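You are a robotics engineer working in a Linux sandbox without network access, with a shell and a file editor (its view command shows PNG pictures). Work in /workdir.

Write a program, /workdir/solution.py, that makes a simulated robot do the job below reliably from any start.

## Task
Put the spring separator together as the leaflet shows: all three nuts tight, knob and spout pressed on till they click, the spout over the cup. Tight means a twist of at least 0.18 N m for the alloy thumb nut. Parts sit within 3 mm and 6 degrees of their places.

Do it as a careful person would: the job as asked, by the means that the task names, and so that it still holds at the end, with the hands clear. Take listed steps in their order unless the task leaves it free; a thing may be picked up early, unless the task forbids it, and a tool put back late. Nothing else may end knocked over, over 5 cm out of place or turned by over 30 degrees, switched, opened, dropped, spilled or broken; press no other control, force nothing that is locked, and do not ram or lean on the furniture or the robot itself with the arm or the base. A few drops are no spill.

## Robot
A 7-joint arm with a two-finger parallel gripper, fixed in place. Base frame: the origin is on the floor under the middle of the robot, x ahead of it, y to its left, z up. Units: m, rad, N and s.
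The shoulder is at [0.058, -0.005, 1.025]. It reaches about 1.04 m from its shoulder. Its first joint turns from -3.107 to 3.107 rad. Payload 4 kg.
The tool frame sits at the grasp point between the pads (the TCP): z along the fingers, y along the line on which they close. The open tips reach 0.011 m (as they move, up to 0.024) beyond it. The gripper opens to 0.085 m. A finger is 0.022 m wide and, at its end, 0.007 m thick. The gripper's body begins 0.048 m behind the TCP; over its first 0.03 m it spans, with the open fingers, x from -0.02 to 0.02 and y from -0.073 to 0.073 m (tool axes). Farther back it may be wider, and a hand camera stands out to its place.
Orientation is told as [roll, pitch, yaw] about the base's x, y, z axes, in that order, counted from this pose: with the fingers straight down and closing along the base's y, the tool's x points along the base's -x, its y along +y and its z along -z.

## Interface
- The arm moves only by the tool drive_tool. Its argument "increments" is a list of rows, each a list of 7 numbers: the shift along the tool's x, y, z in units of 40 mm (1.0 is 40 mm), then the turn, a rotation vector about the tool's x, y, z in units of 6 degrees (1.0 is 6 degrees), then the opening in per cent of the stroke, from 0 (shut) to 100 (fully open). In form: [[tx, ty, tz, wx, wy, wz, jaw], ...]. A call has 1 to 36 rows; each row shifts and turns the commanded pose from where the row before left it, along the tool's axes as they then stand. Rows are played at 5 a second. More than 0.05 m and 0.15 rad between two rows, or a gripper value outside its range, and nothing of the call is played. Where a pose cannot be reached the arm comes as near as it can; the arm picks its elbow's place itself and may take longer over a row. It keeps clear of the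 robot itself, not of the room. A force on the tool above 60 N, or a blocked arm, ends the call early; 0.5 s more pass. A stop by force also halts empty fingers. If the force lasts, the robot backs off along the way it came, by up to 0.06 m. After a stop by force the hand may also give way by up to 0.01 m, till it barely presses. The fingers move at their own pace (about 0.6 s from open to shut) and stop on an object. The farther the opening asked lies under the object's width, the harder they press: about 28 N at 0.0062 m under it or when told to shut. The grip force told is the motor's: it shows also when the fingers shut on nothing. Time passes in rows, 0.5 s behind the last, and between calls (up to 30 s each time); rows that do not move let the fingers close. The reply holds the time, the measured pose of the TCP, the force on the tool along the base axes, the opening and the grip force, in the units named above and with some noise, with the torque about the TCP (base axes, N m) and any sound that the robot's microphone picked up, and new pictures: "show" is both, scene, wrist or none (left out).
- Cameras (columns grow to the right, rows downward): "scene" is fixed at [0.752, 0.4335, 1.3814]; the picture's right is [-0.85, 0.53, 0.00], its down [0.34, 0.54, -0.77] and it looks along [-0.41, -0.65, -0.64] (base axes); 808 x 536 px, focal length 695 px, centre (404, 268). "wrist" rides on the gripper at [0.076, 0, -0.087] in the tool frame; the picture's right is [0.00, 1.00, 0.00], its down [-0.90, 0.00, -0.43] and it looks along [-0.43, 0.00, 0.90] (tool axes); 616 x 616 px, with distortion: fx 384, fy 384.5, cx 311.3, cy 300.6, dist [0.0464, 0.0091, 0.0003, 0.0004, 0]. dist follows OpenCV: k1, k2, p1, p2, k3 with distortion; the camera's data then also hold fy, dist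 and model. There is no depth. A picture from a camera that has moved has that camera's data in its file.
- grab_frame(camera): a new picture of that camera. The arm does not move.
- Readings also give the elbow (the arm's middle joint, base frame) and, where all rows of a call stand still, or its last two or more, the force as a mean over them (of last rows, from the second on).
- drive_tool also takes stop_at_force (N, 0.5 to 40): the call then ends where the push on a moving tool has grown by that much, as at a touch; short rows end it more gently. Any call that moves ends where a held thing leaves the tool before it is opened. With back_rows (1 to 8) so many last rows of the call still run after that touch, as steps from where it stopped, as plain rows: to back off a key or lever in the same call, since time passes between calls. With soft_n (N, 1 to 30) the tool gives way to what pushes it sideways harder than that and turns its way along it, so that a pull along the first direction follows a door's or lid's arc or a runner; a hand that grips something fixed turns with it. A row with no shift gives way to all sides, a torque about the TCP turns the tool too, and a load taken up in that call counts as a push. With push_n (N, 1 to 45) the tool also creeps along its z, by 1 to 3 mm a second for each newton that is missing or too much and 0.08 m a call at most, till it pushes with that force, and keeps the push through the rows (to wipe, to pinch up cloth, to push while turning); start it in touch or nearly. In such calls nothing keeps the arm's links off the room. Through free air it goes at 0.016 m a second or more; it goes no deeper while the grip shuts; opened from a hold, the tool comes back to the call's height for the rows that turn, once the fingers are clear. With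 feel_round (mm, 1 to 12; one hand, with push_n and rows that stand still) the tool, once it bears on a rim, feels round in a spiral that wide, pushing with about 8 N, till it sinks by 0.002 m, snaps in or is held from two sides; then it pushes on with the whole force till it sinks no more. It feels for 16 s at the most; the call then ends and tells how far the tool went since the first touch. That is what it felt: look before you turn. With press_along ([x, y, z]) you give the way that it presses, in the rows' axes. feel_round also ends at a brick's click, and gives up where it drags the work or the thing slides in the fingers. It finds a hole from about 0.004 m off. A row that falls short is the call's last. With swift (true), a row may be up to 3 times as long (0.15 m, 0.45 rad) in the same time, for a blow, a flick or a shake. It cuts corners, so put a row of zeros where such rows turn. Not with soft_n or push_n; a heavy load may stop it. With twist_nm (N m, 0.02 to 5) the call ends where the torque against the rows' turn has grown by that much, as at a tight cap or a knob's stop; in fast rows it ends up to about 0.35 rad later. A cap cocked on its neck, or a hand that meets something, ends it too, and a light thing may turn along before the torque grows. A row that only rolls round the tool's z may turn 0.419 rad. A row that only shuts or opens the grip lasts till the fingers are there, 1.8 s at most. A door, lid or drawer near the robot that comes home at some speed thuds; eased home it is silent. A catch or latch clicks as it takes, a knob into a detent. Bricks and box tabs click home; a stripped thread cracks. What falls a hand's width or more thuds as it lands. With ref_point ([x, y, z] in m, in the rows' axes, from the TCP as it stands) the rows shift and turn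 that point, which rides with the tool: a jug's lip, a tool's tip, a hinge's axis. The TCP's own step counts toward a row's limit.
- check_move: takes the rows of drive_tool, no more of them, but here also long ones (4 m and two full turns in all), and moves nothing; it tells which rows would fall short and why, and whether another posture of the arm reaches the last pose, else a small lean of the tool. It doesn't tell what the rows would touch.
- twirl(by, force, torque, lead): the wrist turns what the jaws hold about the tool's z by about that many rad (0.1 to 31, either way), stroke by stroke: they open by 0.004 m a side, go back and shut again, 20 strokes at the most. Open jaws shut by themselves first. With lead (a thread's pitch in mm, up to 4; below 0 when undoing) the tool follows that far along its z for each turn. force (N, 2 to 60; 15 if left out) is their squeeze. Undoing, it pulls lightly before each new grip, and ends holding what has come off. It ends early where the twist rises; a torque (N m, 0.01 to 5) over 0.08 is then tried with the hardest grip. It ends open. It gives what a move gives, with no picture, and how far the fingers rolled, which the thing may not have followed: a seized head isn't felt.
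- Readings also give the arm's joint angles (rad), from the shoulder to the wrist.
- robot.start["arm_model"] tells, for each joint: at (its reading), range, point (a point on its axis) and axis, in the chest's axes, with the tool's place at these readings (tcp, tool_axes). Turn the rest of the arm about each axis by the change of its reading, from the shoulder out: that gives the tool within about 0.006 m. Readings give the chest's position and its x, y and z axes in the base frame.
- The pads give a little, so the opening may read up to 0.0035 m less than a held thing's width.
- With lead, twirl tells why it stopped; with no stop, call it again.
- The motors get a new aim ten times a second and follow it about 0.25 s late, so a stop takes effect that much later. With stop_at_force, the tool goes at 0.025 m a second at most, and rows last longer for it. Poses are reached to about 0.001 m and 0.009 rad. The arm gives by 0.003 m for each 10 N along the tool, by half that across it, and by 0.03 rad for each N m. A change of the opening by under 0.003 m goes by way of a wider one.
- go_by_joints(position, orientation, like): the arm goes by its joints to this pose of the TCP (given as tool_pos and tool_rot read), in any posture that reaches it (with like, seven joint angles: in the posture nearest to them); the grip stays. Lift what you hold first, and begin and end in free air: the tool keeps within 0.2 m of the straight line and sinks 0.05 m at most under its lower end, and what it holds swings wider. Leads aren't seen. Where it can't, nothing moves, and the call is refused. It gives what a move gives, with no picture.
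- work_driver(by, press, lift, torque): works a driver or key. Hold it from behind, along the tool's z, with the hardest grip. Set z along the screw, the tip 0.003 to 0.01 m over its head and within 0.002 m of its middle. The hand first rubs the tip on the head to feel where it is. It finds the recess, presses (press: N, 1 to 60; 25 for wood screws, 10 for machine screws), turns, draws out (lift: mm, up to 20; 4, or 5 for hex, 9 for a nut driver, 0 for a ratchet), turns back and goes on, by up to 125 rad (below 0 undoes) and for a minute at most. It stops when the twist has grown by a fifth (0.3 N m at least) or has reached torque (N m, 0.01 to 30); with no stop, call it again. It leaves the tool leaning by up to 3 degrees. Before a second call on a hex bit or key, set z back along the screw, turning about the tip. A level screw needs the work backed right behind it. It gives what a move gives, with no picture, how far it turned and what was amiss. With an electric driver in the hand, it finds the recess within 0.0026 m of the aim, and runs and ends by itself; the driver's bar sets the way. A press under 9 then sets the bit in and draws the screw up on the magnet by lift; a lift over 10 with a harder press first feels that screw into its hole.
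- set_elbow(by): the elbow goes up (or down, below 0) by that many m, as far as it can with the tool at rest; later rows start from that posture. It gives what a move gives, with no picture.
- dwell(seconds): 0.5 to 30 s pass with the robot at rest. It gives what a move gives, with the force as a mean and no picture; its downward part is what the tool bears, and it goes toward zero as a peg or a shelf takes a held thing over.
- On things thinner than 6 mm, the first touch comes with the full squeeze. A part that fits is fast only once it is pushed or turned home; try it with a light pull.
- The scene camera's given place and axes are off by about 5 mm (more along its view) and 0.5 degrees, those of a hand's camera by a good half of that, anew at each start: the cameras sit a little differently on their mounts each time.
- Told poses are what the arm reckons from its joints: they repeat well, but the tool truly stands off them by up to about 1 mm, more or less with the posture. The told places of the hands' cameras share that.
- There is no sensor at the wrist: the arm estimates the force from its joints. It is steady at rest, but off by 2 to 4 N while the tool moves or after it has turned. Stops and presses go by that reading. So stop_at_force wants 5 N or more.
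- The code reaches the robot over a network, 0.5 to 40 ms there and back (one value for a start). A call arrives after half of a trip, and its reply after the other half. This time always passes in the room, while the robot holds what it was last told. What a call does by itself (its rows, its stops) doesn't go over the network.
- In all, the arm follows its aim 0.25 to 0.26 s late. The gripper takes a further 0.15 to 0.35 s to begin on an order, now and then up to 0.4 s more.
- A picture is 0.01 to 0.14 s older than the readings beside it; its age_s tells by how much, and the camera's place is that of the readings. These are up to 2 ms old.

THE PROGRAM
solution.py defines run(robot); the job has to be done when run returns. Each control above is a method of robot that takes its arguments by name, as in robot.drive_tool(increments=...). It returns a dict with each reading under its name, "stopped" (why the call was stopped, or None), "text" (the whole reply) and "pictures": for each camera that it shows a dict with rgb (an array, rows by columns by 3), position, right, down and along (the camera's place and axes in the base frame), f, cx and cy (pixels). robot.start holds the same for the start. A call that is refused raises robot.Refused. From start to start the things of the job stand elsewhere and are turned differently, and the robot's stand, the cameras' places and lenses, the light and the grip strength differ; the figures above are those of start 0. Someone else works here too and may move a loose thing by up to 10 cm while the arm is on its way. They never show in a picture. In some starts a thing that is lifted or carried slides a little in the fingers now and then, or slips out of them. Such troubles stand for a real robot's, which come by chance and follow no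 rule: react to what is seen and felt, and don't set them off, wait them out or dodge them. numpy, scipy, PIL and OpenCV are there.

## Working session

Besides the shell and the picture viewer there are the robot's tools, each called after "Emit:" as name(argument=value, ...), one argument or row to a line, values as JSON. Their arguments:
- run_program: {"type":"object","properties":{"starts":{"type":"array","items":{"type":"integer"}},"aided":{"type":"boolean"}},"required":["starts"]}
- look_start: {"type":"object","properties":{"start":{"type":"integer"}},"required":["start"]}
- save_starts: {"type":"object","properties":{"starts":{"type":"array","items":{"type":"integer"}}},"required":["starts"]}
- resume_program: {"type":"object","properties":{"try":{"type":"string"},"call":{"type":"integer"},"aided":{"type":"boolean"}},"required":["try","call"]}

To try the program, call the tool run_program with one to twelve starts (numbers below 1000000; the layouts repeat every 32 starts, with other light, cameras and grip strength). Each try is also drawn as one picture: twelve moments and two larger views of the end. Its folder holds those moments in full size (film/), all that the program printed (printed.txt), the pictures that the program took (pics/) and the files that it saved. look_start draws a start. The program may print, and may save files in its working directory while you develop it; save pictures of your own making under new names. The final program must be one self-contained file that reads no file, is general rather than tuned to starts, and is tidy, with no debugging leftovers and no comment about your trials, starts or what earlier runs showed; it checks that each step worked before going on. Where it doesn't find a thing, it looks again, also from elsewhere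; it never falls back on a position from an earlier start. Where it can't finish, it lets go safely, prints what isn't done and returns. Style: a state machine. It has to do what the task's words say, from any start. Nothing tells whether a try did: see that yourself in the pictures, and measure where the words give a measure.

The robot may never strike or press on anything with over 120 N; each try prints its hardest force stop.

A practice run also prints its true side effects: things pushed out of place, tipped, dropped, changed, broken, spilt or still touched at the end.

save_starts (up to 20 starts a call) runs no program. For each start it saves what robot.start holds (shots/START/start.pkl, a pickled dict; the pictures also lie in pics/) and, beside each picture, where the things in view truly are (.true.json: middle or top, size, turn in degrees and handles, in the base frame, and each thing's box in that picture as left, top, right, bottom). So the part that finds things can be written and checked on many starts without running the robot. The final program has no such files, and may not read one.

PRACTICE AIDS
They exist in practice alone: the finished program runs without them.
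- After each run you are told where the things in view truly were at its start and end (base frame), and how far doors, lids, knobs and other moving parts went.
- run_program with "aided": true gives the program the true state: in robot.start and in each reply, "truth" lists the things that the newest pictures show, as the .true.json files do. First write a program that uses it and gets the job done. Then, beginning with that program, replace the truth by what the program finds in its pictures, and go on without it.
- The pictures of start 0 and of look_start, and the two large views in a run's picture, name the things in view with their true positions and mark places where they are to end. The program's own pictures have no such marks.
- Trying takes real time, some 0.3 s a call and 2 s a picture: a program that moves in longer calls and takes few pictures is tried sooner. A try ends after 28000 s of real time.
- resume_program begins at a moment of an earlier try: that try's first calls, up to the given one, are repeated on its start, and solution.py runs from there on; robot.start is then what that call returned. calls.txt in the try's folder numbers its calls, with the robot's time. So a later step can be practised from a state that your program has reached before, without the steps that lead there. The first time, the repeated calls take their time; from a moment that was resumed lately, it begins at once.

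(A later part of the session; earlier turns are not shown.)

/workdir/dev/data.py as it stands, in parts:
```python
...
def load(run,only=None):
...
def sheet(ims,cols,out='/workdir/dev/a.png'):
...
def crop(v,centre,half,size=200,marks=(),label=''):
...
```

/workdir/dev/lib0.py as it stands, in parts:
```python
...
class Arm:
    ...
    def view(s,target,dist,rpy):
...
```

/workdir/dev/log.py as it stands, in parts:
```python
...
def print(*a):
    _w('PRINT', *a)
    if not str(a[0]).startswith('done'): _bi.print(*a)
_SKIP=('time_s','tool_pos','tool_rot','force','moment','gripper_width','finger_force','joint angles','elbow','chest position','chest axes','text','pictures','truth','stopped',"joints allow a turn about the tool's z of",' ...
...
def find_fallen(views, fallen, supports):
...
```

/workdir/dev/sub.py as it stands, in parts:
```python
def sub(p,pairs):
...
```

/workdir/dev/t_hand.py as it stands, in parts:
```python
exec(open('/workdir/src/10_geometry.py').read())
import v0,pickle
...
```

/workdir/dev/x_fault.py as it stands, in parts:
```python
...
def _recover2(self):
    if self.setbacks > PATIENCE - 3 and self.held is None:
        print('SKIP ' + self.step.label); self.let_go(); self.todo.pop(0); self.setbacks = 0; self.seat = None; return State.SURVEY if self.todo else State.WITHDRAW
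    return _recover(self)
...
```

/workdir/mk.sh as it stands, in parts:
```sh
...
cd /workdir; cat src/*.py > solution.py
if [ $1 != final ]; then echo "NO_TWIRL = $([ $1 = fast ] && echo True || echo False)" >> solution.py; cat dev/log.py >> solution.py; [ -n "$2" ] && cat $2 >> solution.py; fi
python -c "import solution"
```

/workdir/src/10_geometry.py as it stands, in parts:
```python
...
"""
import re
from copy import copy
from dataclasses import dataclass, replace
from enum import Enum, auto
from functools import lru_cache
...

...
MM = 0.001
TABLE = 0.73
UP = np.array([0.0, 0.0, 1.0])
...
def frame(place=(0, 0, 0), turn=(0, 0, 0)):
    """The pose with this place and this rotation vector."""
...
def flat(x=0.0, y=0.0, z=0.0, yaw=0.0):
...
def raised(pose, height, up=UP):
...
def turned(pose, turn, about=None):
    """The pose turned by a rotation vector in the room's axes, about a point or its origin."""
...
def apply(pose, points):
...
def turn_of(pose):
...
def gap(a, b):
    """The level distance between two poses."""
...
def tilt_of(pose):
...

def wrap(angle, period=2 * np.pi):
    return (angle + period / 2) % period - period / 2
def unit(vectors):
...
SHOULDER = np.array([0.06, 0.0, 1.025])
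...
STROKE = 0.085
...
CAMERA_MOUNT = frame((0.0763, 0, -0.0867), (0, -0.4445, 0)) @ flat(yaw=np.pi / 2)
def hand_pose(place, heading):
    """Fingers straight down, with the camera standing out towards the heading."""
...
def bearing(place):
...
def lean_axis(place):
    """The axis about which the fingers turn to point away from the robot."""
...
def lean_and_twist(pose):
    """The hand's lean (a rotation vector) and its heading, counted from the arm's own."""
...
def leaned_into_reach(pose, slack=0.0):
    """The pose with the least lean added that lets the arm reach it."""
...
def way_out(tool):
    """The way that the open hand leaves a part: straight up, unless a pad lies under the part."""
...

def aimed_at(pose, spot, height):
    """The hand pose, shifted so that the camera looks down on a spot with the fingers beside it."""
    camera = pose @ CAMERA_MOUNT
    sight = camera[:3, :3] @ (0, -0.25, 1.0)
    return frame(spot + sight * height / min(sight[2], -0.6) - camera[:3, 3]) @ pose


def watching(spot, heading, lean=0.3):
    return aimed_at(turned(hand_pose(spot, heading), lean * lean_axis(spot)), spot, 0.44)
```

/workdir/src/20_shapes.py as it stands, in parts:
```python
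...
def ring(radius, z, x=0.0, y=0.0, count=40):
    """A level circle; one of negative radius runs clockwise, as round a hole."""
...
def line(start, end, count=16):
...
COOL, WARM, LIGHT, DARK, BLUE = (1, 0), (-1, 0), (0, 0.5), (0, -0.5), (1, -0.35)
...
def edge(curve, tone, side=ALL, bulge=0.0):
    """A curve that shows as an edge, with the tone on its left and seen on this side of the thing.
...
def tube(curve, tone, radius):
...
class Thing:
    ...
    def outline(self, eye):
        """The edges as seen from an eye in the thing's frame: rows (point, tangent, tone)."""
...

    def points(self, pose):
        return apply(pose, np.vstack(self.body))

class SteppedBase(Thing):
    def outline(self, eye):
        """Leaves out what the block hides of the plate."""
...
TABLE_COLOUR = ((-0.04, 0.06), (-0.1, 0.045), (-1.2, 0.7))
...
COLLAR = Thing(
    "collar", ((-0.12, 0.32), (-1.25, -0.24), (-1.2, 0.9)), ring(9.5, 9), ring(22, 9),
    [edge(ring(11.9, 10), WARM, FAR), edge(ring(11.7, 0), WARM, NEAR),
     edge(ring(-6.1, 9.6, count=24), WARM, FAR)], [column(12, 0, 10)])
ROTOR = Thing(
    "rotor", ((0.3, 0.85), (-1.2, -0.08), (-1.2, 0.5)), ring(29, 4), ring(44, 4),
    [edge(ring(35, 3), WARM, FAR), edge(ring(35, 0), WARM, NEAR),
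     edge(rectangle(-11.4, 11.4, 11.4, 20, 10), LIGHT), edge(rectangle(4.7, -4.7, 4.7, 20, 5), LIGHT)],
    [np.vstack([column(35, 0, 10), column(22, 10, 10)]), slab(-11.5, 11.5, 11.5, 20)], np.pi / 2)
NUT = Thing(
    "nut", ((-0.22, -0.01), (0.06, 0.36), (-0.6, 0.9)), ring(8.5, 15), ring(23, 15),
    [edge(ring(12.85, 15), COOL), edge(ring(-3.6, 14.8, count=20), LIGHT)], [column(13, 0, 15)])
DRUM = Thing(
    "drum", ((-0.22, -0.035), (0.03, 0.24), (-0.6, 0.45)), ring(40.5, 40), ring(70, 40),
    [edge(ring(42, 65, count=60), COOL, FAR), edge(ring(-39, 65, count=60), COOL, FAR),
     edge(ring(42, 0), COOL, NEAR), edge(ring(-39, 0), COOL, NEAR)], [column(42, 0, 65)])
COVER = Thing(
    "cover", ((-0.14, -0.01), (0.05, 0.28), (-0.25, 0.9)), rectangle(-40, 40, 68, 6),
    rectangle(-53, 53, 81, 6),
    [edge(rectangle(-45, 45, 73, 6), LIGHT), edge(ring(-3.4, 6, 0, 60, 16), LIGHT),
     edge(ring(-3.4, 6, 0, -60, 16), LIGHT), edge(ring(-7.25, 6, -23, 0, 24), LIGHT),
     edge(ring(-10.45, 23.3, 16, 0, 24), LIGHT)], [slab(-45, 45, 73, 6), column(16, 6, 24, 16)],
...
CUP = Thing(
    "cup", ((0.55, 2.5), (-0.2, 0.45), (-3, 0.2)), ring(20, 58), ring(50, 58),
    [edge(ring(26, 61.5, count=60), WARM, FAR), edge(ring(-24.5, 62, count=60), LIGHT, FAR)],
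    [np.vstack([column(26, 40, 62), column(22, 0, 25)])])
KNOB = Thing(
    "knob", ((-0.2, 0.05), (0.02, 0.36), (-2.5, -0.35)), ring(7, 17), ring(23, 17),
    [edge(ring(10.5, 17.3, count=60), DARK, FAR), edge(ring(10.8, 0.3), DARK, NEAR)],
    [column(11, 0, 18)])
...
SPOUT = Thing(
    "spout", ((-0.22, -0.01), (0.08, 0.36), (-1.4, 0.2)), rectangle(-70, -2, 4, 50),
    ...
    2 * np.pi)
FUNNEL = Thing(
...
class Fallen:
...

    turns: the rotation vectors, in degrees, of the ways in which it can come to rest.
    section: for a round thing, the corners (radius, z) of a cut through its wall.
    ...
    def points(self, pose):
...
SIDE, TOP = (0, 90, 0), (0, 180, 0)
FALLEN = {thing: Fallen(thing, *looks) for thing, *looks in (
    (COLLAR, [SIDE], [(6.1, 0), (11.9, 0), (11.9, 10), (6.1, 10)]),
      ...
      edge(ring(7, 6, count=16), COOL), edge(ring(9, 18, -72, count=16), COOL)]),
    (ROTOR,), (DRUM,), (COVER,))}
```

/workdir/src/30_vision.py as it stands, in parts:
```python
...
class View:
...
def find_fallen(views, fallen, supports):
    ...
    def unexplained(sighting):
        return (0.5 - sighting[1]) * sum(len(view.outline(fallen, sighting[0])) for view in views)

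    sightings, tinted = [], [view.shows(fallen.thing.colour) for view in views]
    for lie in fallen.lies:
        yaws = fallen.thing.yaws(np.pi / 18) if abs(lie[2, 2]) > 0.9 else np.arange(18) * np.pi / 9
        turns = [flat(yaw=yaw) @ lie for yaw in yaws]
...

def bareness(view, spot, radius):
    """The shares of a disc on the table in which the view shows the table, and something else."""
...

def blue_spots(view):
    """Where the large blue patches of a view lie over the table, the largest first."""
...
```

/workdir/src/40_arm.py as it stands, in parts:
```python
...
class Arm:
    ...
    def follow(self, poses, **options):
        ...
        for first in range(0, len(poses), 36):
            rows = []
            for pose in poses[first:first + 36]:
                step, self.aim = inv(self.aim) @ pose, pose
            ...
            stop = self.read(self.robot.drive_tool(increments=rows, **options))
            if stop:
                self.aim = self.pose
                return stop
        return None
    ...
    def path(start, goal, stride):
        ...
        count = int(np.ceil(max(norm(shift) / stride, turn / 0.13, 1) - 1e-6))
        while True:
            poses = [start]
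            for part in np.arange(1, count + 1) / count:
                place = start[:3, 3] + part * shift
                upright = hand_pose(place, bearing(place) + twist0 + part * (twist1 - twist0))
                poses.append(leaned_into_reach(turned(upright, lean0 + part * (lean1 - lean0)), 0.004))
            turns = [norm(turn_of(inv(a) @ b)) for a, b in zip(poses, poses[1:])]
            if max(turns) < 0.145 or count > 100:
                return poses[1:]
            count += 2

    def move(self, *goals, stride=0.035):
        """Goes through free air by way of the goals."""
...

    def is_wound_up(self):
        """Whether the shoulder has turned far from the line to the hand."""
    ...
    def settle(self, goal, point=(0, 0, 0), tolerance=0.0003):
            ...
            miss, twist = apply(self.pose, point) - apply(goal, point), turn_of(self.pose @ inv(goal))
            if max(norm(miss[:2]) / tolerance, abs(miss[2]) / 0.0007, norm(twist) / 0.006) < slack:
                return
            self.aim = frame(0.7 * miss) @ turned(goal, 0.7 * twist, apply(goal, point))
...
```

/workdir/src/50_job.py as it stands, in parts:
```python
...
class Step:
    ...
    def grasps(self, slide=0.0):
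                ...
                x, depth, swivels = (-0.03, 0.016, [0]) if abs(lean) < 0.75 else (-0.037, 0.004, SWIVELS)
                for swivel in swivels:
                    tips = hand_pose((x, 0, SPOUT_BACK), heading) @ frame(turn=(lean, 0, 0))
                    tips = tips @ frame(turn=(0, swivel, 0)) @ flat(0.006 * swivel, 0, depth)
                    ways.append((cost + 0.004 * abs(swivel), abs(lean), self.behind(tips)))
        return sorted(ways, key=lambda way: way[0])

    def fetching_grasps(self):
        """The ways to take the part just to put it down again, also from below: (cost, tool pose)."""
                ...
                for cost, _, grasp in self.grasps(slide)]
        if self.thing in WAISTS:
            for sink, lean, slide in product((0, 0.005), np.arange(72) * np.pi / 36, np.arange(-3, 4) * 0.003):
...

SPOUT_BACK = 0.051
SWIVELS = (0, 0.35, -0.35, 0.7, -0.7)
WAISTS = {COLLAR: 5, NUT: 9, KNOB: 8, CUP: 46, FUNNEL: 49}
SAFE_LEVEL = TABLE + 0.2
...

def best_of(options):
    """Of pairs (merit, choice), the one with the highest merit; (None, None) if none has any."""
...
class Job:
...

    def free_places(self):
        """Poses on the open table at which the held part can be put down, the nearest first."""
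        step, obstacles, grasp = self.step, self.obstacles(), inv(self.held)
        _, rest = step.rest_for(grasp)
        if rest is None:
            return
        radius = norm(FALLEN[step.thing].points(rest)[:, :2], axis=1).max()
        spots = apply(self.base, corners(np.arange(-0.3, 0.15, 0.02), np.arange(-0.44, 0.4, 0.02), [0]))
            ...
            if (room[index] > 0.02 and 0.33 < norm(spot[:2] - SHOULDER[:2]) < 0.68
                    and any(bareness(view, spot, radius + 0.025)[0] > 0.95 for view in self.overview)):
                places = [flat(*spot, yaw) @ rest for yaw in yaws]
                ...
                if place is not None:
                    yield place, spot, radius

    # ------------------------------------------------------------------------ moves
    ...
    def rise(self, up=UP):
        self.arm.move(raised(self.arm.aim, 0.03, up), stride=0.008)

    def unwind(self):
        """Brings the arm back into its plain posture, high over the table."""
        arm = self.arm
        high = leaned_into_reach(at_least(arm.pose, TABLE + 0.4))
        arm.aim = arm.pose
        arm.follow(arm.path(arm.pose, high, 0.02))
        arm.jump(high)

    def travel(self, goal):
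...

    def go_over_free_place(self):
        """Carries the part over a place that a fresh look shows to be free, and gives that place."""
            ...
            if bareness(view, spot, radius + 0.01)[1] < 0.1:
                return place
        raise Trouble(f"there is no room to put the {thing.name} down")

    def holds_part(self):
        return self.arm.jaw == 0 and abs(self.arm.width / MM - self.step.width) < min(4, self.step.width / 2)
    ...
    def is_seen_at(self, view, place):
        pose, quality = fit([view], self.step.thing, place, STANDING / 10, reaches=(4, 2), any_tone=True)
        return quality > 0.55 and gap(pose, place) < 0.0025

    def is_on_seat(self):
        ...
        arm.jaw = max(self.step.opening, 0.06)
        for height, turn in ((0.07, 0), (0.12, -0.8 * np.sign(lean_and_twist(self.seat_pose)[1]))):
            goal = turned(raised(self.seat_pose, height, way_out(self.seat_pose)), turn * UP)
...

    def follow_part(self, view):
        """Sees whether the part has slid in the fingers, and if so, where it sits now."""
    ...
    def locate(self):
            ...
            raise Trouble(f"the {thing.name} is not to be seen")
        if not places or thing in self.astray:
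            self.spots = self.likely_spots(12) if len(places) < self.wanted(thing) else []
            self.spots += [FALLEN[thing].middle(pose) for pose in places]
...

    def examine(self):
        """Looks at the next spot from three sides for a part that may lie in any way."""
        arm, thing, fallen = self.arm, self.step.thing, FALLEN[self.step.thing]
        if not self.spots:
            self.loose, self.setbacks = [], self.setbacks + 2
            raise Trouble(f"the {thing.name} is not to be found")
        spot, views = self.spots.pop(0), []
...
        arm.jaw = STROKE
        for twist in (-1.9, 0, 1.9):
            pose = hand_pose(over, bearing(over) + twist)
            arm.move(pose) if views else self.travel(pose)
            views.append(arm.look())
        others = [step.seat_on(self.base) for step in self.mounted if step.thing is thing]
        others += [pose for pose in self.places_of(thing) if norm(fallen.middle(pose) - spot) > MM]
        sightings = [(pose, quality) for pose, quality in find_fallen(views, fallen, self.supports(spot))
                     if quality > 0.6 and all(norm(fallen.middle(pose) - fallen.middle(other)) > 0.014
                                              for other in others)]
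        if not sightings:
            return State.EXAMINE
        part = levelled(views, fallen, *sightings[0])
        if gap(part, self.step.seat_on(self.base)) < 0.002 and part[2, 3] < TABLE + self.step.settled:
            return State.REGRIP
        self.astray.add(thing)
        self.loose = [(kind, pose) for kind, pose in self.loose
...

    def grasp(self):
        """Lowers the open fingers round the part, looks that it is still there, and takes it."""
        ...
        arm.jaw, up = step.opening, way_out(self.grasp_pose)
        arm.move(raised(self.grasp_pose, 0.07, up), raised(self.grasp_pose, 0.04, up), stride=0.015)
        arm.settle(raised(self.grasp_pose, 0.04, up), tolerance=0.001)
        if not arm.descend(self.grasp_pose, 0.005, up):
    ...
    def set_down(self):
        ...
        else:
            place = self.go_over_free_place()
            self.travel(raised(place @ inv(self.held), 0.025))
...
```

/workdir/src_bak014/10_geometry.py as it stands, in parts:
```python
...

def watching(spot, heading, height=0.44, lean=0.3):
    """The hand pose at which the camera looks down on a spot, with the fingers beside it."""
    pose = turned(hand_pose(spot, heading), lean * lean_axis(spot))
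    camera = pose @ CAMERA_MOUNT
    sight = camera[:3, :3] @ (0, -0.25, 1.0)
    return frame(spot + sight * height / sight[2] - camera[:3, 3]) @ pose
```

```bash
cd /workdir && cat > /tmp/e.py <<'E'
exec(open('dev/sub.py').read())
sub('src/10_geometry.py',[(('def aimed_at(','    camera = pose @ CAMERA_MOUNT'),'''def watching(spot, heading, height=0.44, lean=0.3):
    """The hand pose at which the camera looks down on a spot, with the fingers beside it."""
    pose = turned(hand_pose(spot, heading), lean * lean_axis(spot))
'''),
('''    return frame(spot + sight * height / min(sight[2], -0.6) - camera[:3, 3]) @ pose


def watching(spot, heading, lean=0.3):
    return aimed_at(turned(hand_pose(spot, heading), lean * lean_axis(spot)), spot, 0.44)
''','''    return frame(spot + sight * height / sight[2] - camera[:3, 3]) @ pose
'''),('from itertools import compress, islice, product','from itertools import compress, product'),
('import re\n','import re\nfrom contextlib import suppress\n'),
('''def wrap(angle''','''def steps_between(a, b, most_turn):
    """Poses from a to b, the last of them b, that are at most this turn apart."""
    shift, turn = (b - a)[:3, 3], turn_of(b @ inv(a))
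    count = int(norm(turn) / most_turn) + 1
    return [frame(part * shift) @ turned(a, part * turn) for part in np.arange(1, count + 1) / count]


def wrap(angle''')])
sub('src/20_shapes.py',[(('    turns: the rotation vectors','    def points(self, pose):\n        return apply(pose, self.body)'),'''    turns, leans: the rotation vectors, in degrees, of the ways in which it can lie on a level,
    and lean on something.
    section: for a round thing, the corners (radius, z) of a cut through its wall.
    lies, rests: the poses in which it may be found, and in which it may be put down.
    """

    def __init__(self, thing, turns=(), leans=(), section=(), edges=()):
        self.thing, self.section = replace(thing, edges=thing.edges + list(edges)), section
        self.period = thing.period
        self.body = np.vstack([ring(radius, z, count=12)[:, :3] for radius, z in section] or thing.body)
        sides = [SIDE, (0, -90, 0)] if section else []
        self.lies, self.rests = ([self.resting(frame(turn=np.radians(turn))) for turn in ((0, 0, 0), *turns, *more)]
                                 for more in (leans, sides))

'''),
(('FALLEN = {thing: Fallen(thing, *looks)','    (ROTOR,), (DRUM,), (COVER,))}'),'''TIPPED = [(25, 0, 0), (-25, 0, 0), (0, 25, 0), (0, -25, 0)]
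FALLEN = {
    COLLAR: Fallen(COLLAR, [SIDE], [(0, 40, 0)], [(6.1, 0), (11.9, 0), (11.9, 10), (6.1, 10)]),
    NUT: Fallen(NUT, [SIDE, TOP], [(0, 45, 0), (0, 135, 0)],
                [(3.5, 0), (7.5, 0), (7.5, 5), (12.85, 5), (12.85, 15), (3.5, 15)]),
    CUP: Fallen(CUP, [SIDE, TOP], [(0, 25, 0), (0, 60, 0), (0, 115, 0)],
                [(0, 0), (20.6, 0), (26, 62), (24.5, 62), (19.3, 2), (0, 2)]),
    KNOB: Fallen(KNOB, [SIDE, TOP], [(0, 45, 0), (0, 135, 0)],
                 [(3.5, 12), (3.5, 0), (11, 0), (10.3, 17.7), (0, 18), (0, 12)]),
    FUNNEL: Fallen(FUNNEL, [(0, 65, 0), TOP], [(0, 30, 0), (0, 100, 0), (0, 150, 0)],
                   [(7, 6), (10, 6), (10, 22), (13.5, 22), (28, 46), (28, 56), (25.3, 56), (25.3, 46), (7, 22)]),
    SPOUT: Fallen(SPOUT, [(92, 0, 0), (-92, 0, 0)], [(roll, 0, 0) for roll in (55, -55, 130, -130)],
                  edges=[tube(line((0, 0, 6), (0, 0, 18), 6), COOL, 7), edge(ring(7, 6, count=16), COOL),
                         tube(line((-72, 0, 18), (-72, 0, 34), 6), COOL, 9),
                         edge(ring(9, 18, -72, count=16), COOL)]),
    ROTOR: Fallen(ROTOR, leans=[(25, 0, 0), (18, 18, 0)]),
    DRUM: Fallen(DRUM, leans=[(20, 0, 0)]),
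    COVER: Fallen(COVER, leans=TIPPED)}
'''),('    (ROTOR,), (DRUM,), (COVER,))}\n','')])
sub('src/30_vision.py',[('''* sum(len(view.outline(fallen, sighting[0])) for view in views)
''','''* sum(len(view.outline(fallen, sighting[0])) for view in views) ** 0.5
'''),('if abs(lie[2, 2]) > 0.9 else','if abs(lie[2, 2]) > 0.99 else')])
sub('src/40_arm.py',[(('            rows = []\n            for pose in poses[first','            if stop:'),'''            chunk = poses[first:first + 36]
            steps = [inv(a) @ b for a, b in zip([self.aim] + chunk, chunk)]
            rows = [np.r_[step[:3, 3] / 0.04, np.degrees(turn_of(step)) / 6,
                          100 * min(self.jaw / STROKE, 1)].tolist() for step in steps]
            stop = self.read(self.robot.drive_tool(increments=rows, **options))
            self.aim = self.pose if stop else chunk[-1]
'''),('''            if stop:
                self.aim = self.pose
                return stop''','''            if stop:
                return stop'''),
(('        while True:\n            poses = [start]','    def move('),'''        poses = [start]
        for part in np.arange(1, count + 1) / count:
            place = start[:3, 3] + part * shift
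            upright = hand_pose(place, bearing(place) + twist0 + part * (twist1 - twist0))
            pose = leaned_into_reach(turned(upright, lean0 + part * (lean1 - lean0)), 0.004)
            poses += steps_between(poses[-1], pose, 0.145)
        return poses[1:]

'''),
('''            if max(norm(miss[:2]) / tolerance, abs(miss[2]) / 0.0007, norm(twist) / 0.006) < slack:
''','''            worst = max(norm(miss[:2]) / tolerance, abs(miss[2]) / 0.0007, norm(twist) / 0.006)
            if worst < slack or self.load > 7:
'''),
(('    def move(self, *goals','    def is_wound_up'),'''    def move(self, goal, stride=0.035):
        """Goes through free air to the goal."""
        for slack in (1, 1, 2, 5):
            poses = self.path(self.aim, goal, stride)
            stop = self.follow(poses + poses[-1:])
            if stop and "left the tool" in stop:
                raise Trouble("the part slipped out of the fingers")
            if not stop and not self.is_at(poses[-1]):
                self.follow([self.aim] * 3)
            if self.is_at(poses[-1], slack):
                return
            self.aim = self.pose
            if stop and "force" in stop:
                raise Trouble("the hand met something on its way")
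        raise Trouble("the arm did not reach its goal")

    def is_at(self, pose, slack=1):
        miss = inv(pose) @ self.pose
        return norm(miss[:3, 3]) < 0.003 * slack and norm(turn_of(miss)) < 0.02 * slack

''')])
sub('src/50_job.py',[
('''        arm.move(raised(self.grasp_pose, 0.07, up), raised(self.grasp_pose, 0.04, up), stride=0.015)
''','''        for height in (0.07, 0.04):
            arm.move(raised(self.grasp_pose, height, up), stride=0.015)
'''),
(('    def go_over_free_place','    def holds_part'),''),
('self.go_over_free_place()','self.free_place()'),
('''    def free_places(self):
        """Poses on the open table at which the held part can be put down, the nearest first."""''','''    def free_place(self):
        """A pose on the open table nearby at which the held part can be put down."""'''),
('''        if rest is None:
            return
''','''        if rest is None:
            raise Trouble(f"the {step.thing.name} cannot be put down from this grasp")
'''),
('''                    yield place, spot, radius
''','''                    return place
        raise Trouble(f"there is no room to put the {step.thing.name} down")
'''),('bareness(view, spot, radius + 0.025)[0] > 0.95','is_bare(view, spot, radius + 0.025)'),
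('''        self.arm.move(raised(self.arm.aim, 0.03, up), stride=0.008)''','''        arm = self.arm
        poses = arm.path(arm.aim, raised(arm.aim, 0.03, up), 0.008)
        arm.follow(poses + poses[-1:])'''),
('''        arm.jump(high)
''','''        plain = hand_pose(SHOULDER + 0.5 * unit((high[:3, 3] - SHOULDER) * (1, 1, 0)) + 0.1 * UP, bearing(high[:3, 3]))
        for pose in (high, plain):
            with suppress(self.robot.Refused):
                return arm.jump(pose)
'''),
('''        return quality > 0.55 and gap(pose, place) < 0.0025''','''        aside = np.cross((pose - place)[:3, 3], unit(place[:3, 3] - view.eye))
        return quality > 0.55 and norm(aside) < 0.0023'''),
(('        for height, turn in ((0.07, 0), (0.12','    def follow_part'),'''        first, spot = raised(self.seat_pose, 0.07, way_out(self.seat_pose)), self.seat_pose[:3, 3]
        _, twist = lean_and_twist(first)
        for goal in (first, hand_pose(spot + 0.12 * UP, bearing(spot) + twist - np.copysign(0.8, twist))):
            self.travel(goal) if goal is not first or gap(goal, arm.pose) > 0.045 else arm.move(goal)
            if self.is_seen_at(arm.look(), self.seat):
                return True
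        return False

    def look_round(self, spot):
        """Looks at a spot from three sides for the part, which may lie in any way.
        Gives the pose that fits best, and the share of its outline that agrees."""
        arm, thing, fallen, views = self.arm, self.step.thing, FALLEN[self.step.thing], []
        over = (*spot[:2], max(TABLE + 0.1 + 0.8 * thing.radius, top_near(self.obstacles(), spot, 0.1) + 0.06))
        arm.jaw = STROKE
        for twist in (-1.9, 0, 1.9):
            pose = hand_pose(over, bearing(over) + twist)
            arm.move(pose) if views else self.travel(pose)
            views.append(arm.look())
        others = self.places_of(thing) + [step.seat_on(self.base) for step in self.mounted if step.thing is thing]
        for pose, quality in find_fallen(views, fallen, self.supports(spot)):
            if all(norm(fallen.middle(pose) - fallen.middle(other)) > 0.014 for other in others):
                return levelled(views, fallen, pose, quality), quality
        return None, 0.0

'''),
('''        if not places or thing in self.astray:
''','''        if not places or thing in self.astray or self.setbacks > 3:
'''),
(('    def examine(self):','    def grasp(self):'),'''    def examine(self):
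        """Looks closely at the next spot where the part may have come to lie."""
        thing, middle = self.step.thing, FALLEN[self.step.thing].middle
        if not self.spots:
            self.loose, self.setbacks = [], self.setbacks + 3
            raise Trouble(f"the {thing.name} is not to be found")
        spot = self.spots.pop(0)
        self.loose = [(kind, pose) for kind, pose in self.loose
                      if kind is not thing or norm(middle(pose) - spot) > MM]
        part, quality = self.look_round(spot)
        if quality > 0.5 and norm((middle(part) - spot)[:2]) > 0.03:
            part, quality = self.look_round(middle(part))
        if quality < 0.58:
            return State.EXAMINE
        if gap(part, self.step.seat_on(self.base)) < 0.002 and part[2, 3] < TABLE + self.step.settled:
            return State.REGRIP
        self.astray.add(thing)
        self.loose.append((thing, part))
        self.plan_grasp([part])
        self.arm.jaw = self.step.opening
        self.travel(raised(self.grasp_pose, 0.07, way_out(self.grasp_pose)))
        return State.GRASP

'''),
(('        if self.thing in WAISTS:','        return sorted(ways, key=lambda way: way[0])\n\n    def behind'),'''        waists, leans = WAISTS.get(self.thing, ()), np.arange(72) * np.pi / 36
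        for (rank, waist), lean, slide in product(enumerate(waists), leans, np.arange(-3, 4) * 0.003):
            tips = hand_pose(waist * MM * UP, 0) @ frame(turn=(0, lean, 0)) @ flat(slide, 0, 0.005)
            ways.append((0.012 + 0.0025 * rank + abs(slide) / 2, self.behind(tips)))
        if self.thing is SPOUT:
            for x, heading, roll, swivel in product((-0.037, -0.027, -0.047), self.headings, leans, SWIVELS):
                ways.append((0.012 + 0.004 * abs(swivel) + abs(x + 0.037) / 3,
                             self.behind(on_spout(x, 0.004, heading, roll, swivel))))
'''),
('''                for swivel in swivels:
                    tips = hand_pose((x, 0, SPOUT_BACK), heading) @ frame(turn=(lean, 0, 0))
                    tips = tips @ frame(turn=(0, swivel, 0)) @ flat(0.006 * swivel, 0, depth)
''','''                for swivel in swivels:
                    tips = on_spout(x, depth, heading, lean, swivel)
'''),('SPOUT_BACK = 0.051\n',''),
('WAISTS = {COLLAR: 5, NUT: 9, KNOB: 8, CUP: 46, FUNNEL: 49}','WAISTS = {COLLAR: (5,), NUT: (9, 4), KNOB: (8, 3), CUP: (46, 41), FUNNEL: (54,)}'),
('''def best_of(options):''','''def on_spout(x, depth, heading, roll, swivel):
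    """The pose of the finger tips on the spout's back, rolled round it and swivelled along it."""
    return (hand_pose((x, 0, 0.051), heading) @ frame(turn=(roll, 0, 0)) @ frame(turn=(0, swivel, 0))
            @ flat(0.006 * swivel, 0, depth))


def best_of(options):''')])
sub('src/30_vision.py',[(('def bareness(','def blue_spots'),'''def is_bare(view, spot, radius):
    """Whether the view shows nothing but the table round a spot."""
    disc = np.vstack([ring(part * radius / MM, 0)[:, :3] for part in (0.3, 0.65, 1)]) + spot
    return sample(view.shows(TABLE_COLOUR), view.project(disc)).mean() > 0.95


''')])
sub('dev/log.py',[("if not str(a[0]).startswith('done'): _bi.print(*a)","if not str(a[0]).startswith('done') and 'CHANCE' not in globals(): _bi.print(*a)")])
sub('dev/x_fault.py',[("self.let_go(); self.todo.pop(0); self.setbacks = 0;","self.todo and self.arm.grip(STROKE); self.rise(); self.todo.pop(0); self.setbacks = 0;"),("PATIENCE - 3 and","PATIENCE - 6 and")])
E
python /tmp/e.py; ./mk.sh fast dev/x_fault.py; grep -n "arm.move(.*), raised\|bareness\|islice" solution.py; grep -h "left the tool\|the held thing" runs/0{11,12,13,14,18,19}*/trace.txt | wc -l; for f in runs/0{11,12,13,14,18,19}*/trace.txt; do awk -v f=$f '/^==/{st=$2" "$3} /^[0-9]+ drive/{for(i=1;i<=NF;i++){if($i=="t")t=$(i+1); if($i=="w")ff=$(i+2)}; if(ff>15&&!h){h=1;t0=t;c0=$1}; if($0~/held thing/){print f,st,"dt",t-t0,"calls",$1-c0}; if(ff<5)h=0}' $f; done
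```

```text
13
runs/013_start26/trace.txt grasp nut dt 1.8 calls 1
runs/013_start34/trace.txt grasp cover dt 2 calls 1
runs/014_start12/trace.txt carry nut dt 3.5 calls 2
runs/014_start26/trace.txt carry nut dt 3.4 calls 2
runs/014_start34/trace.txt carry cover dt 3.6 calls 2
runs/014_start34/trace.txt carry nut dt 5 calls 3
runs/014_start61/trace.txt carry rotor dt 9.1 calls 4
runs/018_start1/trace.txt set_down spout dt 124 calls 93
runs/018_start6/trace.txt grasp nut dt 1.2 calls 1
runs/019_start1/trace.txt grasp funnel dt 0 calls 0
runs/019_start11/trace.txt set_down knob dt 6.5 calls 3
runs/019_start21/trace.txt grasp collar dt 1.9 calls 1
runs/019_start4/trace.txt grasp funnel dt 0 calls 0
```

```bash
cd /workdir/dev && grep -m6 "tilt 141" ../runs/019_start19/trace.txt | grep LOOK | cut -c1-120; cat > t19.py <<'E'
exec(open('data.py').read())
def test(run,first,spot,z=TABLE):
    vs=load('/workdir/runs/'+run,lambda i,l: first<=i<first+3)
    th=[s.thing for s in STEPS if s.thing.name==spot[0]][0]
    sup=level_grid(spot[1:],0.075,0.015,z).reshape(-1,3); t=time.time()
    r=find_fallen(vs,FALLEN[th],sup); print(round(time.time()-t),[((FALLEN[th].middle(p)*1000).round(),round(np.degrees(tilt_of(p))),round(q,2)) for p,q in r[:3]])
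    return [crop(v,(*spot[1:],0.75),0.08,300,[(v.project(apply(r[0][0],v.outline(FALLEN[th],r[0][0])[:,:3])),(0,255,0))]) for v in vs]
if __name__=='__main__':
    a=sys.argv[1:]; ims=[]
    while a: ims+=test(a[0],int(a[1]),(a[2],float(a[3]),float(a[4]))); a=a[5:]
    sheet(ims,3)
E
grep "LOOK.*tilt 141" ../runs/019_start19/trace.txt | head -4| cut -c1-120; (timeout 550 python t17.py nut knob collar | cut -c1-75) & (timeout 550 python t17.py cup funnel spout rotor cover drum | cut -c1-75); wait
```

```text
504 LOOK 156 real 1245 [0.775, -0.054, 0.751] yaw -178.0 tilt 141 z [0.722, 0.78] in tool [-16.4  50.7 231.5]
506 LOOK 157 real 1249 [0.775, -0.054, 0.751] yaw -178.0 tilt 141 z [0.722, 0.78] in tool [-42.8 -31.5 232. ]
508 LOOK 158 real 1254 [0.775, -0.054, 0.751] yaw -178.0 tilt 141 z [0.722, 0.78] in tool [ 42.8 -30.6 231.9]
504 LOOK 156 real 1245 [0.775, -0.054, 0.751] yaw -178.0 tilt 141 z [0.722, 0.78] in tool [-16.4  50.7 231.5]
506 LOOK 157 real 1249 [0.775, -0.054, 0.751] yaw -178.0 tilt 141 z [0.722, 0.78] in tool [-42.8 -31.5 232. ]
508 LOOK 158 real 1254 [0.775, -0.054, 0.751] yaw -178.0 tilt 141 z [0.722, 0.78] in tool [ 42.8 -30.6 231.9]
634 LOOK 202 real 1887 [0.775, -0.054, 0.751] yaw -178.0 tilt 141 z [0.722, 0.78] in tool [-22.6  42.5 186.1]
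start15 collar 180 5s d[-1  0 -1] t2 q0.81 w101 | d[-1  0  5] t21 q0.62 w38
start18 collar 90 4s d[0 0 0] t90 q0.85 w84 | d[0 0 0] t90 q0.76 w77 | d[11
start3 collar 180 5s d[0 0 0] t1 q0.88 w124 | d[0 0 3] t77 q0.42 w-18 | d[0
start5 collar 180 5s d[ 0  0 -1] t0 q0.88 w122 | d[-1  0  6] t42 q0.42 w-26
start10 knob 86 8s d[ 0 -1  0] t86 q0.91 w109 | d[ 0 -1  0] t91 q0.77 w72 |
start18 knob 88 8s d[-1  0 -1] t88 q0.89 w97 | d[-1  0  0] t93 q0.82 w85 | 
start22 knob 86 9s d[0 0 0] t86 q0.80 w80 | d[0 0 0] t94 q0.70 w56 | d[ 1 -
start3 knob 86 6s d[ 0  1 -1] t87 q0.92 w107 | d[0 1 0] t92 q0.74 w66 | d[1
start5 knob 88 7s d[ 0  1 -2] t88 q0.90 w109 | d[-1  1 -1] t91 q0.83 w86 | 
start0 nut 180 10s d[0 0 1] t180 q0.84 w136 | d[ 0  0 -4] t1 q0.79 w77 | d[
start10 nut 180 9s d[-1 -1  1] t180 q0.80 w123 | d[-1  0 -3] t6 q0.74 w66 |
start10 nut 180 8s d[0 0 1] t180 q0.78 w112 | d[ 0  0 -4] t3 q0.75 w67 | d[
start15 nut 180 8s d[0 0 0] t180 q0.82 w130 | d[ 0  0 -5] t0 q0.79 w77 | d[
start18 nut 180 6s d[0 0 1] t180 q0.86 w146 | d[ 0  0 -4] t2 q0.80 w81 | d[
start18 nut 180 7s d[ 0 -1  1] t180 q0.89 w155 | d[ 0  0 -4] t1 q0.77 w73 |
start18 nut 180 38s d[0 0 0] t179 q0.85 w141 | d[ 0  0 -4] t2 q0.78 w74 | d
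start22 nut 180 9s d[0 0 1] t180 q0.82 w128 | d[ 0  0 -4] t3 q0.76 w71 | d[
start22 nut 180 8s d[0 0 1] t179 q0.83 w132 | d[ 0  0 -4] t5 q0.77 w74 | d[
start3 nut 180 12s d[0 0 1] t179 q0.81 w124 | d[ 0  0 -4] t3 q0.76 w70 | d[
start7 nut 90 7s d[-1 -1  0] t90 q0.87 w126 | d[-2  4  0] t90 q0.66 w53 | d
start7 nut 180 10s d[0 0 0] t179 q0.82 w130 | d[ 0 -1 -4] t5 q0.79 w78 | d[
start10 cup 85 17s d[-2 -4 -1] t85 q0.88 w130 | d[-2 -2  5] t105 q0.41 w-22
start18 cup 85 16s d[ 0 -1  0] t85 q0.81 w99 | d[-4 -4  1] t85 q0.43 w-18 |
start22 cup 85 16s d[ 0  0 -1] t85 q0.87 w104 | d[0 1 3] t98 q0.39 w-28 | d
start3 cup 85 17s d[0 0 0] t85 q0.77 w67 | d[6 3 1] t86 q0.48 w-6 | d[3 2 1
start5 cup 85 17s d[ 0  0 -1] t85 q0.83 w112 | d[ 6 -2  5] t108 q0.37 w-34 
start18 funnel 56 17s d[0 0 0] t56 q0.76 w119 | d[-16   1   3] t175 q0.28 w
start22 funnel 65 16s d[0 0 0] t65 q0.77 w129 | d[ 0 -2  8] t90 q0.35 w-59 
start3 funnel 180 14s d[-1  0  0] t179 q0.73 w88 | d[ 6  8 -1] t150 q0.46 w
start10 spout 93 13s d[2 2 0] t92 q0.76 w98 | d[ 0 -1 10] t127 q0.45 w-18 |
start18 spout 93 12s d[-3 -1  0] t93 q0.72 w82 | d[3 0 3] t77 q0.48 w-8 | d
start22 spout 93 13s d[-2 -3  0] t93 q0.75 w94 | d[ 2  2 13] t140 q0.45 w-2
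start3 spout 94 24s d[4 0 0] t94 q0.78 w104 | d[ 0 -5 12] t131 q0.50 w-1 | 
start5 spout 9 14s d[ 1  1 -3] t10 q0.61 w39 | d[-3 13  2] t46 q0.32 w-68 |
```

```bash
cd /workdir/dev && python t19.py 019_start19 156 spout .775 -.054 019_start19 202 spout .775 -.054
```

```text
16 [(array([777., -48., 751.]), 132, np.float64(0.54)), (array([777., -48., 751.]), 132, np.float64(0.52)), (array([780., -47., 753.]), 128, np.float64(0.48))]
16 [(array([775., -49., 749.]), 132, np.float64(0.51)), (array([779., -49., 747.]), 131, np.float64(0.51)), (array([781., -60., 771.]), 10, np.float64(0.5))]
```

Emit:
run_program(
  starts=[9,17,19,21,4,8,24,11],
  aided=true,
)

```text
start 9: the program ran to its end; ended at 723 s after 380 calls; force stops 0; side effects: sep nut0 on the floor; picture: runs/020_start9/film.png
truly, at the start (base frame, m): brass collar middle [0.517, 0.429, 0.735], turned -30.0 degrees; orange rotor middle [0.423, 0.486, 0.74], turned -137.0 degrees; clear drum middle [0.635, 0.482, 0.762], turned -8.0 degrees; white drum cover middle [0.561, 0.089, 0.742], turned -100.0 degrees; yellow inlet funnel middle [0.721, 0.162, 0.761], turned 99.0 degrees; red catch cup middle [0.535, 0.522, 0.761], turned -138.0 degrees; alloy thumb nut middle [0.4, 0.115, 0.737], turned -88.0 degrees; alloy thumb nut middle [0.652, -0.073, 0.737], turned 118.0 degrees; alloy thumb nut middle [0.437, 0.194, 0.737], turned 160.0 degrees; grey outlet spout middle [0.738, 0.052, 0.765], turned 9.0 degrees; black speed knob middle [0.46, 0.264, 0.739], turned 16.0 degrees
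truly, at the end (base frame, m): brass collar middle [0.517, 0.429, 0.735], turned -30.0 degrees; clear drum middle [0.634, 0.29, 0.824], turned -68.0 degrees; white drum cover middle [0.635, 0.291, 0.869], turned -90.0 degrees; yellow inlet funnel middle [0.651, 0.29, 0.89], turned 107.0 degrees; red catch cup middle [0.541, 0.29, 0.773], turned 63.0 degrees; alloy thumb nut middle [0.652, -0.073, 0.737], turned 118.0 degrees; alloy thumb nut middle [0.635, 0.35, 0.876], turned -130.0 degrees; grey outlet spout middle [0.576, 0.29, 0.88], turned -90.0 degrees; black speed knob middle [0.535, 0.237, 0.752], turned 46.0 degrees; blue separator base middle [0.597, 0.29, 0.803], turned -90.0 degrees; funnel and spout holder middle [0.731, 0.093, 0.739], turned -81.0 degrees; spring separator leaflet middle [0.916, 0.293, 0.863], turned -83.0 degrees

start 17: the program ran to its end; ended at 940 s after 454 calls; force stops 0; side effects: sep nut2 on the floor; picture: runs/020_start17/film.png
truly, at the start (base frame, m): brass collar middle [0.575, 0.218, 0.735], turned -137.0 degrees; orange rotor middle [0.334, 0.266, 0.74], turned -114.0 degrees; clear drum middle [0.539, 0.315, 0.762], turned -171.0 degrees; white drum cover middle [0.444, -0.253, 0.742], turned -178.0 degrees; yellow inlet funnel middle [0.621, -0.09, 0.761], turned 90.0 degrees; red catch cup middle [0.455, -0.056, 0.761], turned 103.0 degrees; alloy thumb nut middle [0.306, -0.109, 0.737], turned -120.0 degrees; alloy thumb nut middle [0.293, 0.046, 0.737], turned -39.0 degrees; alloy thumb nut middle [0.35, 0.096, 0.737], turned -78.0 degrees; grey outlet spout middle [0.622, -0.201, 0.765], turned 0.0 degrees; black speed knob middle [0.326, -0.056, 0.739], turned 115.0 degrees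; blue separator base middle [0.497, 0.09, 0.803], turned -90.0 degrees
truly, at the end (base frame, m): orange rotor middle [0.334, 0.266, 0.74], turned -114.0 degrees; clear drum middle [0.536, 0.09, 0.824], turned -157.0 degrees; white drum cover middle [0.535, 0.091, 0.869], turned -90.0 degrees; yellow inlet funnel middle [0.551, 0.091, 0.89], turned 120.0 degrees; red catch cup middle [0.44, 0.091, 0.773], turned 140.0 degrees; alloy thumb nut middle [0.535, 0.03, 0.876], turned -30.0 degrees; alloy thumb nut middle [0.293, 0.046, 0.737], turned -39.0 degrees; grey outlet spout middle [0.476, 0.091, 0.88], turned -90.0 degrees; black speed knob middle [0.435, 0.037, 0.752], turned 143.0 degrees; blue separator base middle [0.497, 0.09, 0.803], turned -90.0 degrees; spring separator leaflet middle [0.81, -0.011, 0.863], turned -82.0 degrees; funnel and spout holder middle [0.621, -0.16, 0.739], turned -90.0 degrees

start 19: the program ran to its end; ended at 670 s after 360 calls; force stops 0; side effects: none; picture: runs/020_start19/film.png
truly, at the start (base frame, m): brass collar middle [0.36, 0.069, 0.735], turned -70.0 degrees; orange rotor middle [0.406, 0.383, 0.74], turned -116.0 degrees; clear drum middle [0.535, 0.334, 0.762], turned -164.0 degrees; white drum cover middle [0.559, -0.109, 0.742], turned 111.0 degrees; yellow inlet funnel middle [0.711, 0.011, 0.761], turned 82.0 degrees; red catch cup middle [0.663, 0.277, 0.761], turned 81.0 degrees; alloy thumb nut middle [0.54, -0.237, 0.737], turned 48.0 degrees; alloy thumb nut middle [0.457, -0.132, 0.737], turned -3.0 degrees; alloy thumb nut middle [0.376, 0.202, 0.737], turned -60.0 degrees; grey outlet spout middle [0.696, -0.099, 0.765], turned -8.0 degrees; black speed knob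 middle [0.409, -0.111, 0.739], turned 104.0 degrees; funnel and spout holder middle [0.702, -0.059, 0.739], turned -98.0 degrees; blue separator base middle [0.547, 0.14, 0.803], turned -90.0 degrees
truly, at the end (base frame, m): brass collar middle [0.36, 0.069, 0.735], turned -70.0 degrees; orange rotor middle [0.406, 0.383, 0.74], turned -116.0 degrees; clear drum middle [0.586, 0.14, 0.824], turned -163.0 degrees; white drum cover middle [0.585, 0.14, 0.869], turned -90.0 degrees; yellow inlet funnel middle [0.601, 0.14, 0.89], turned 97.0 degrees; red catch cup middle [0.489, 0.14, 0.773], turned 66.0 degrees; alloy thumb nut middle [0.54, -0.237, 0.737], turned 48.0 degrees; alloy thumb nut middle [0.585, 0.08, 0.876], turned 73.0 degrees; alloy thumb nut middle [0.585, 0.2, 0.876], turned 1.0 degrees; grey outlet spout middle [0.526, 0.14, 0.88], turned -90.0 degrees; black speed knob middle [0.485, 0.087, 0.752], turned -168.0 degrees; blue separator base middle [0.547, 0.14, 0.803], turned -90.0 degrees; funnel and spout holder middle [0.702, -0.059, 0.739], turned -98.0 degrees; spring separator leaflet middle [0.884, 0.123, 0.863], turned -93.0 degrees

start 21: the program ran to its end; ended at 1135 s after 557 calls; force stops 0; side effects: none; picture: runs/020_start21/film.png
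truly, at the start (base frame, m): brass collar middle [0.625, 0.408, 0.735], turned 83.0 degrees; orange rotor middle [0.442, 0.408, 0.74], turned 174.0 degrees; clear drum middle [0.435, 0.147, 0.762], turned 9.0 degrees; white drum cover middle [0.508, -0.117, 0.742], turned -22.0 degrees; yellow inlet funnel middle [0.731, 0.098, 0.761], turned 91.0 degrees; red catch cup middle [0.738, 0.21, 0.761], turned 163.0 degrees; alloy thumb nut middle [0.642, -0.097, 0.737], turned 33.0 degrees; alloy thumb nut middle [0.416, 0.236, 0.737], turned -16.0 degrees; alloy thumb nut middle [0.501, -0.005, 0.737], turned -162.0 degrees; grey outlet spout middle [0.732, -0.013, 0.765], turned 1.0 degrees; black speed knob middle [0.586, 0.039, 0.739], turned -69.0 degrees
truly, at the end (base frame, m): orange rotor middle [0.635, 0.24, 0.812], turned -179.0 degrees; clear drum middle [0.635, 0.241, 0.824], turned 23.0 degrees; white drum cover middle [0.636, 0.241, 0.869], turned -90.0 degrees; yellow inlet funnel middle [0.747, 0.041, 0.773], turned -61.0 degrees; red catch cup middle [0.781, 0.123, 0.753], turned -150.0 degrees; alloy thumb nut middle [0.635, 0.18, 0.876], turned 62.0 degrees; alloy thumb nut middle [0.635, 0.3, 0.876], turned -133.0 degrees; grey outlet spout middle [0.577, 0.241, 0.88], turned -90.0 degrees; black speed knob middle [0.535, 0.187, 0.752], turned 9.0 degrees; funnel and spout holder middle [0.733, 0.028, 0.739], turned -89.0 degrees; spring separator leaflet middle [0.943, 0.193, 0.863], turned -108.0 degrees; blue separator base middle [0.597, 0.24, 0.803], turned -90.0 degrees

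start 4: the program ran to its end; ended at 1671 s after 674 calls; force stops 0; side effects: sep drum on the floor; picture: runs/020_start4/film.png
truly, at the start (base frame, m): brass collar middle [0.617, 0.353, 0.735], turned 147.0 degrees; orange rotor middle [0.396, 0.431, 0.74], turned 159.0 degrees; clear drum middle [0.728, 0.476, 0.762], turned -164.0 degrees; white drum cover middle [0.542, -0.149, 0.742], turned 169.0 degrees; yellow inlet funnel middle [0.646, 0.094, 0.761], turned 98.0 degrees; red catch cup middle [0.539, 0.379, 0.761], turned -75.0 degrees; alloy thumb nut middle [0.48, 0.021, 0.737], turned -28.0 degrees; alloy thumb nut middle [0.768, 0.278, 0.737], turned 77.0 degrees; alloy thumb nut middle [0.459, 0.205, 0.737], turned -47.0 degrees; grey outlet spout middle [0.662, -0.016, 0.765], turned 8.0 degrees; black speed knob middle [0.774, 0.027, 0.739], turned -15.0 degrees; funnel and spout holder middle [0.656, 0.024, 0.739], turned -82.0 degrees; blue separator base middle [0.598, 0.24, 0.803], turned -90.0 degrees
truly, at the end (base frame, m): brass collar middle [0.617, 0.353, 0.735], turned 147.0 degrees; orange rotor middle [0.396, 0.431, 0.74], turned 159.0 degrees; white drum cover middle [0.635, 0.24, 0.845], turned -90.0 degrees; yellow inlet funnel middle [0.803, -0.03, 0.749], turned 111.0 degrees; red catch cup middle [0.586, 0.462, 0.761], turned -77.0 degrees; alloy thumb nut middle [0.635, 0.18, 0.876], turned -11.0 degrees; alloy thumb nut middle [0.768, 0.278, 0.737], turned 77.0 degrees; alloy thumb nut middle [0.635, 0.3, 0.876], turned -47.0 degrees; grey outlet spout middle [0.785, 0.091, 0.74], turned -36.0 degrees; black speed knob middle [0.535, 0.187, 0.752], turned 32.0 degrees; blue separator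 base middle [0.597, 0.24, 0.803], turned -90.0 degrees; funnel and spout holder middle [0.657, 0.024, 0.739], turned -82.0 degrees; spring separator leaflet middle [0.936, 0.249, 0.863], turned -88.0 degrees

start 8: the program ran to its end; ended at 1572 s after 627 calls; force stops 0; side effects: none; picture: runs/020_start8/film.png
truly, at the start (base frame, m): brass collar middle [0.415, 0.195, 0.735], turned -162.0 degrees; orange rotor middle [0.414, 0.274, 0.74], turned -15.0 degrees; clear drum middle [0.624, 0.356, 0.762], turned -75.0 degrees; white drum cover middle [0.569, -0.052, 0.742], turned -68.0 degrees; yellow inlet funnel middle [0.746, 0.039, 0.761], turned 102.0 degrees; red catch cup middle [0.77, 0.127, 0.761], turned 18.0 degrees; alloy thumb nut middle [0.646, 0.269, 0.737], turned 118.0 degrees; alloy thumb nut middle [0.435, 0.107, 0.737], turned -138.0 degrees; alloy thumb nut middle [0.441, -0.115, 0.737], turned -66.0 degrees; grey outlet spout middle [0.769, -0.069, 0.765], turned 12.0 degrees; black speed knob middle [0.435, 0.006, 0.739], turned -5.0 degrees; blue separator base middle [0.597, 0.14, 0.803], turned -90.0 degrees; funnel and spout holder middle [0.76, -0.029, 0.739], turned -78.0 degrees
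truly, at the end (base frame, m): brass collar middle [0.415, 0.195, 0.735], turned -162.0 degrees; orange rotor middle [0.414, 0.274, 0.74], turned -15.0 degrees; clear drum middle [0.636, 0.141, 0.824], turned -56.0 degrees; white drum cover middle [0.611, 0.135, 0.869], turned -66.0 degrees; yellow inlet funnel middle [0.605, -0.07, 0.755], turned -91.0 degrees; red catch cup middle [0.541, 0.141, 0.773], turned 17.0 degrees; alloy thumb nut middle [0.646, 0.269, 0.737], turned 118.0 degrees; alloy thumb nut middle [0.635, 0.2, 0.876], turned -138.0 degrees; alloy thumb nut middle [0.635, 0.08, 0.876], turned -32.0 degrees; grey outlet spout middle [0.577, 0.091, 0.879], turned -20.0 degrees; black speed knob middle [0.535, 0.087, 0.752], turned 19.0 degrees; blue separator base middle [0.597, 0.14, 0.803], turned -90.0 degrees; funnel and spout holder middle [0.76, -0.029, 0.739], turned -78.0 degrees; spring separator leaflet middle [0.939, 0.163, 0.863], turned -95.0 degrees

start 24: the program ran to its end; ended at 890 s after 511 calls; force stops 0; side effects: none; picture: runs/020_start24/film.png
truly, at the start (base frame, m): brass collar middle [0.499, -0.015, 0.735], turned -123.0 degrees; orange rotor middle [0.608, 0.38, 0.74], turned 98.0 degrees; clear drum middle [0.361, 0.257, 0.762], turned 59.0 degrees; white drum cover middle [0.421, -0.203, 0.742], turned 120.0 degrees; yellow inlet funnel middle [0.591, -0.019, 0.761], turned 123.0 degrees; red catch cup middle [0.702, 0.333, 0.761], turned -48.0 degrees; alloy thumb nut middle [0.381, 0.068, 0.737], turned 179.0 degrees; alloy thumb nut middle [0.572, 0.297, 0.737], turned 147.0 degrees; alloy thumb nut middle [0.359, -0.007, 0.737], turned 66.0 degrees; grey outlet spout middle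 [0.652, -0.112, 0.765], turned 33.0 degrees; black speed knob middle [0.582, -0.217, 0.739], turned -166.0 degrees; blue separator base middle [0.547, 0.14, 0.803], turned -90.0 degrees; funnel and spout holder middle [0.63, -0.078, 0.739], turned -57.0 degrees
truly, at the end (base frame, m): orange rotor middle [0.585, 0.14, 0.812], turned -180.0 degrees; clear drum middle [0.585, 0.14, 0.824], turned 61.0 degrees; white drum cover middle [0.585, 0.14, 0.869], turned -90.0 degrees; yellow inlet funnel middle [0.591, -0.019, 0.761], turned 123.0 degrees; red catch cup middle [0.49, 0.14, 0.773], turned -107.0 degrees; alloy thumb nut middle [0.585, 0.2, 0.876], turned 180.0 degrees; alloy thumb nut middle [0.585, 0.08, 0.876], turned 81.0 degrees; grey outlet spout middle [0.652, -0.112, 0.765], turned 33.0 degrees; black speed knob middle [0.51, -0.162, 0.739], turned 121.0 degrees; funnel and spout holder middle [0.63, -0.078, 0.739], turned -57.0 degrees; blue separator base middle [0.547, 0.14, 0.803], turned -90.0 degrees

start 11: the program ran to its end; ended at 1196 s after 630 calls; force stops 0; side effects: none; picture: runs/020_start11/film.png
truly, at the start (base frame, m): brass collar middle [0.384, 0.157, 0.735], turned -96.0 degrees; orange rotor middle [0.364, 0.502, 0.74], turned -61.0 degrees; clear drum middle [0.564, 0.513, 0.762], turned 27.0 degrees; white drum cover middle [0.514, 0.107, 0.742], turned -168.0 degrees; yellow inlet funnel middle [0.679, 0.157, 0.761], turned 81.0 degrees; red catch cup middle [0.675, 0.476, 0.761], turned 103.0 degrees; alloy thumb nut middle [0.463, 0.543, 0.737], turned 117.0 degrees; alloy thumb nut middle [0.653, 0.411, 0.737], turned 174.0 degrees; alloy thumb nut middle [0.458, -0.03, 0.737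], turned 160.0 degrees; grey outlet spout middle [0.661, 0.047, 0.765], turned -9.0 degrees; black speed knob middle [0.405, -0.019, 0.739], turned -138.0 degrees; blue separator base middle [0.547, 0.29, 0.803], turned -90.0 degrees
truly, at the end (base frame, m): orange rotor middle [0.585, 0.29, 0.812], turned 0.0 degrees; clear drum middle [0.586, 0.291, 0.824], turned 12.0 degrees; white drum cover middle [0.585, 0.291, 0.869], turned -90.0 degrees; yellow inlet funnel middle [0.601, 0.29, 0.89], turned -6.0 degrees; red catch cup middle [0.49, 0.291, 0.773], turned 73.0 degrees; alloy thumb nut middle [0.585, 0.35, 0.876], turned 87.0 degrees; alloy thumb nut middle [0.585, 0.29, 0.836], turned 162.0 degrees; alloy thumb nut middle [0.585, 0.23, 0.876], turned -166.0 degrees; grey outlet spout middle [0.526, 0.291, 0.88], turned -90.0 degrees; black speed knob middle [0.485, 0.237, 0.752], turned 176.0 degrees; blue separator base middle [0.547, 0.29, 0.803], turned -90.0 degrees; spring separator leaflet middle [0.868, 0.195, 0.863], turned -86.0 degrees; funnel and spout holder middle [0.668, 0.088, 0.739], turned -99.0 degrees
```

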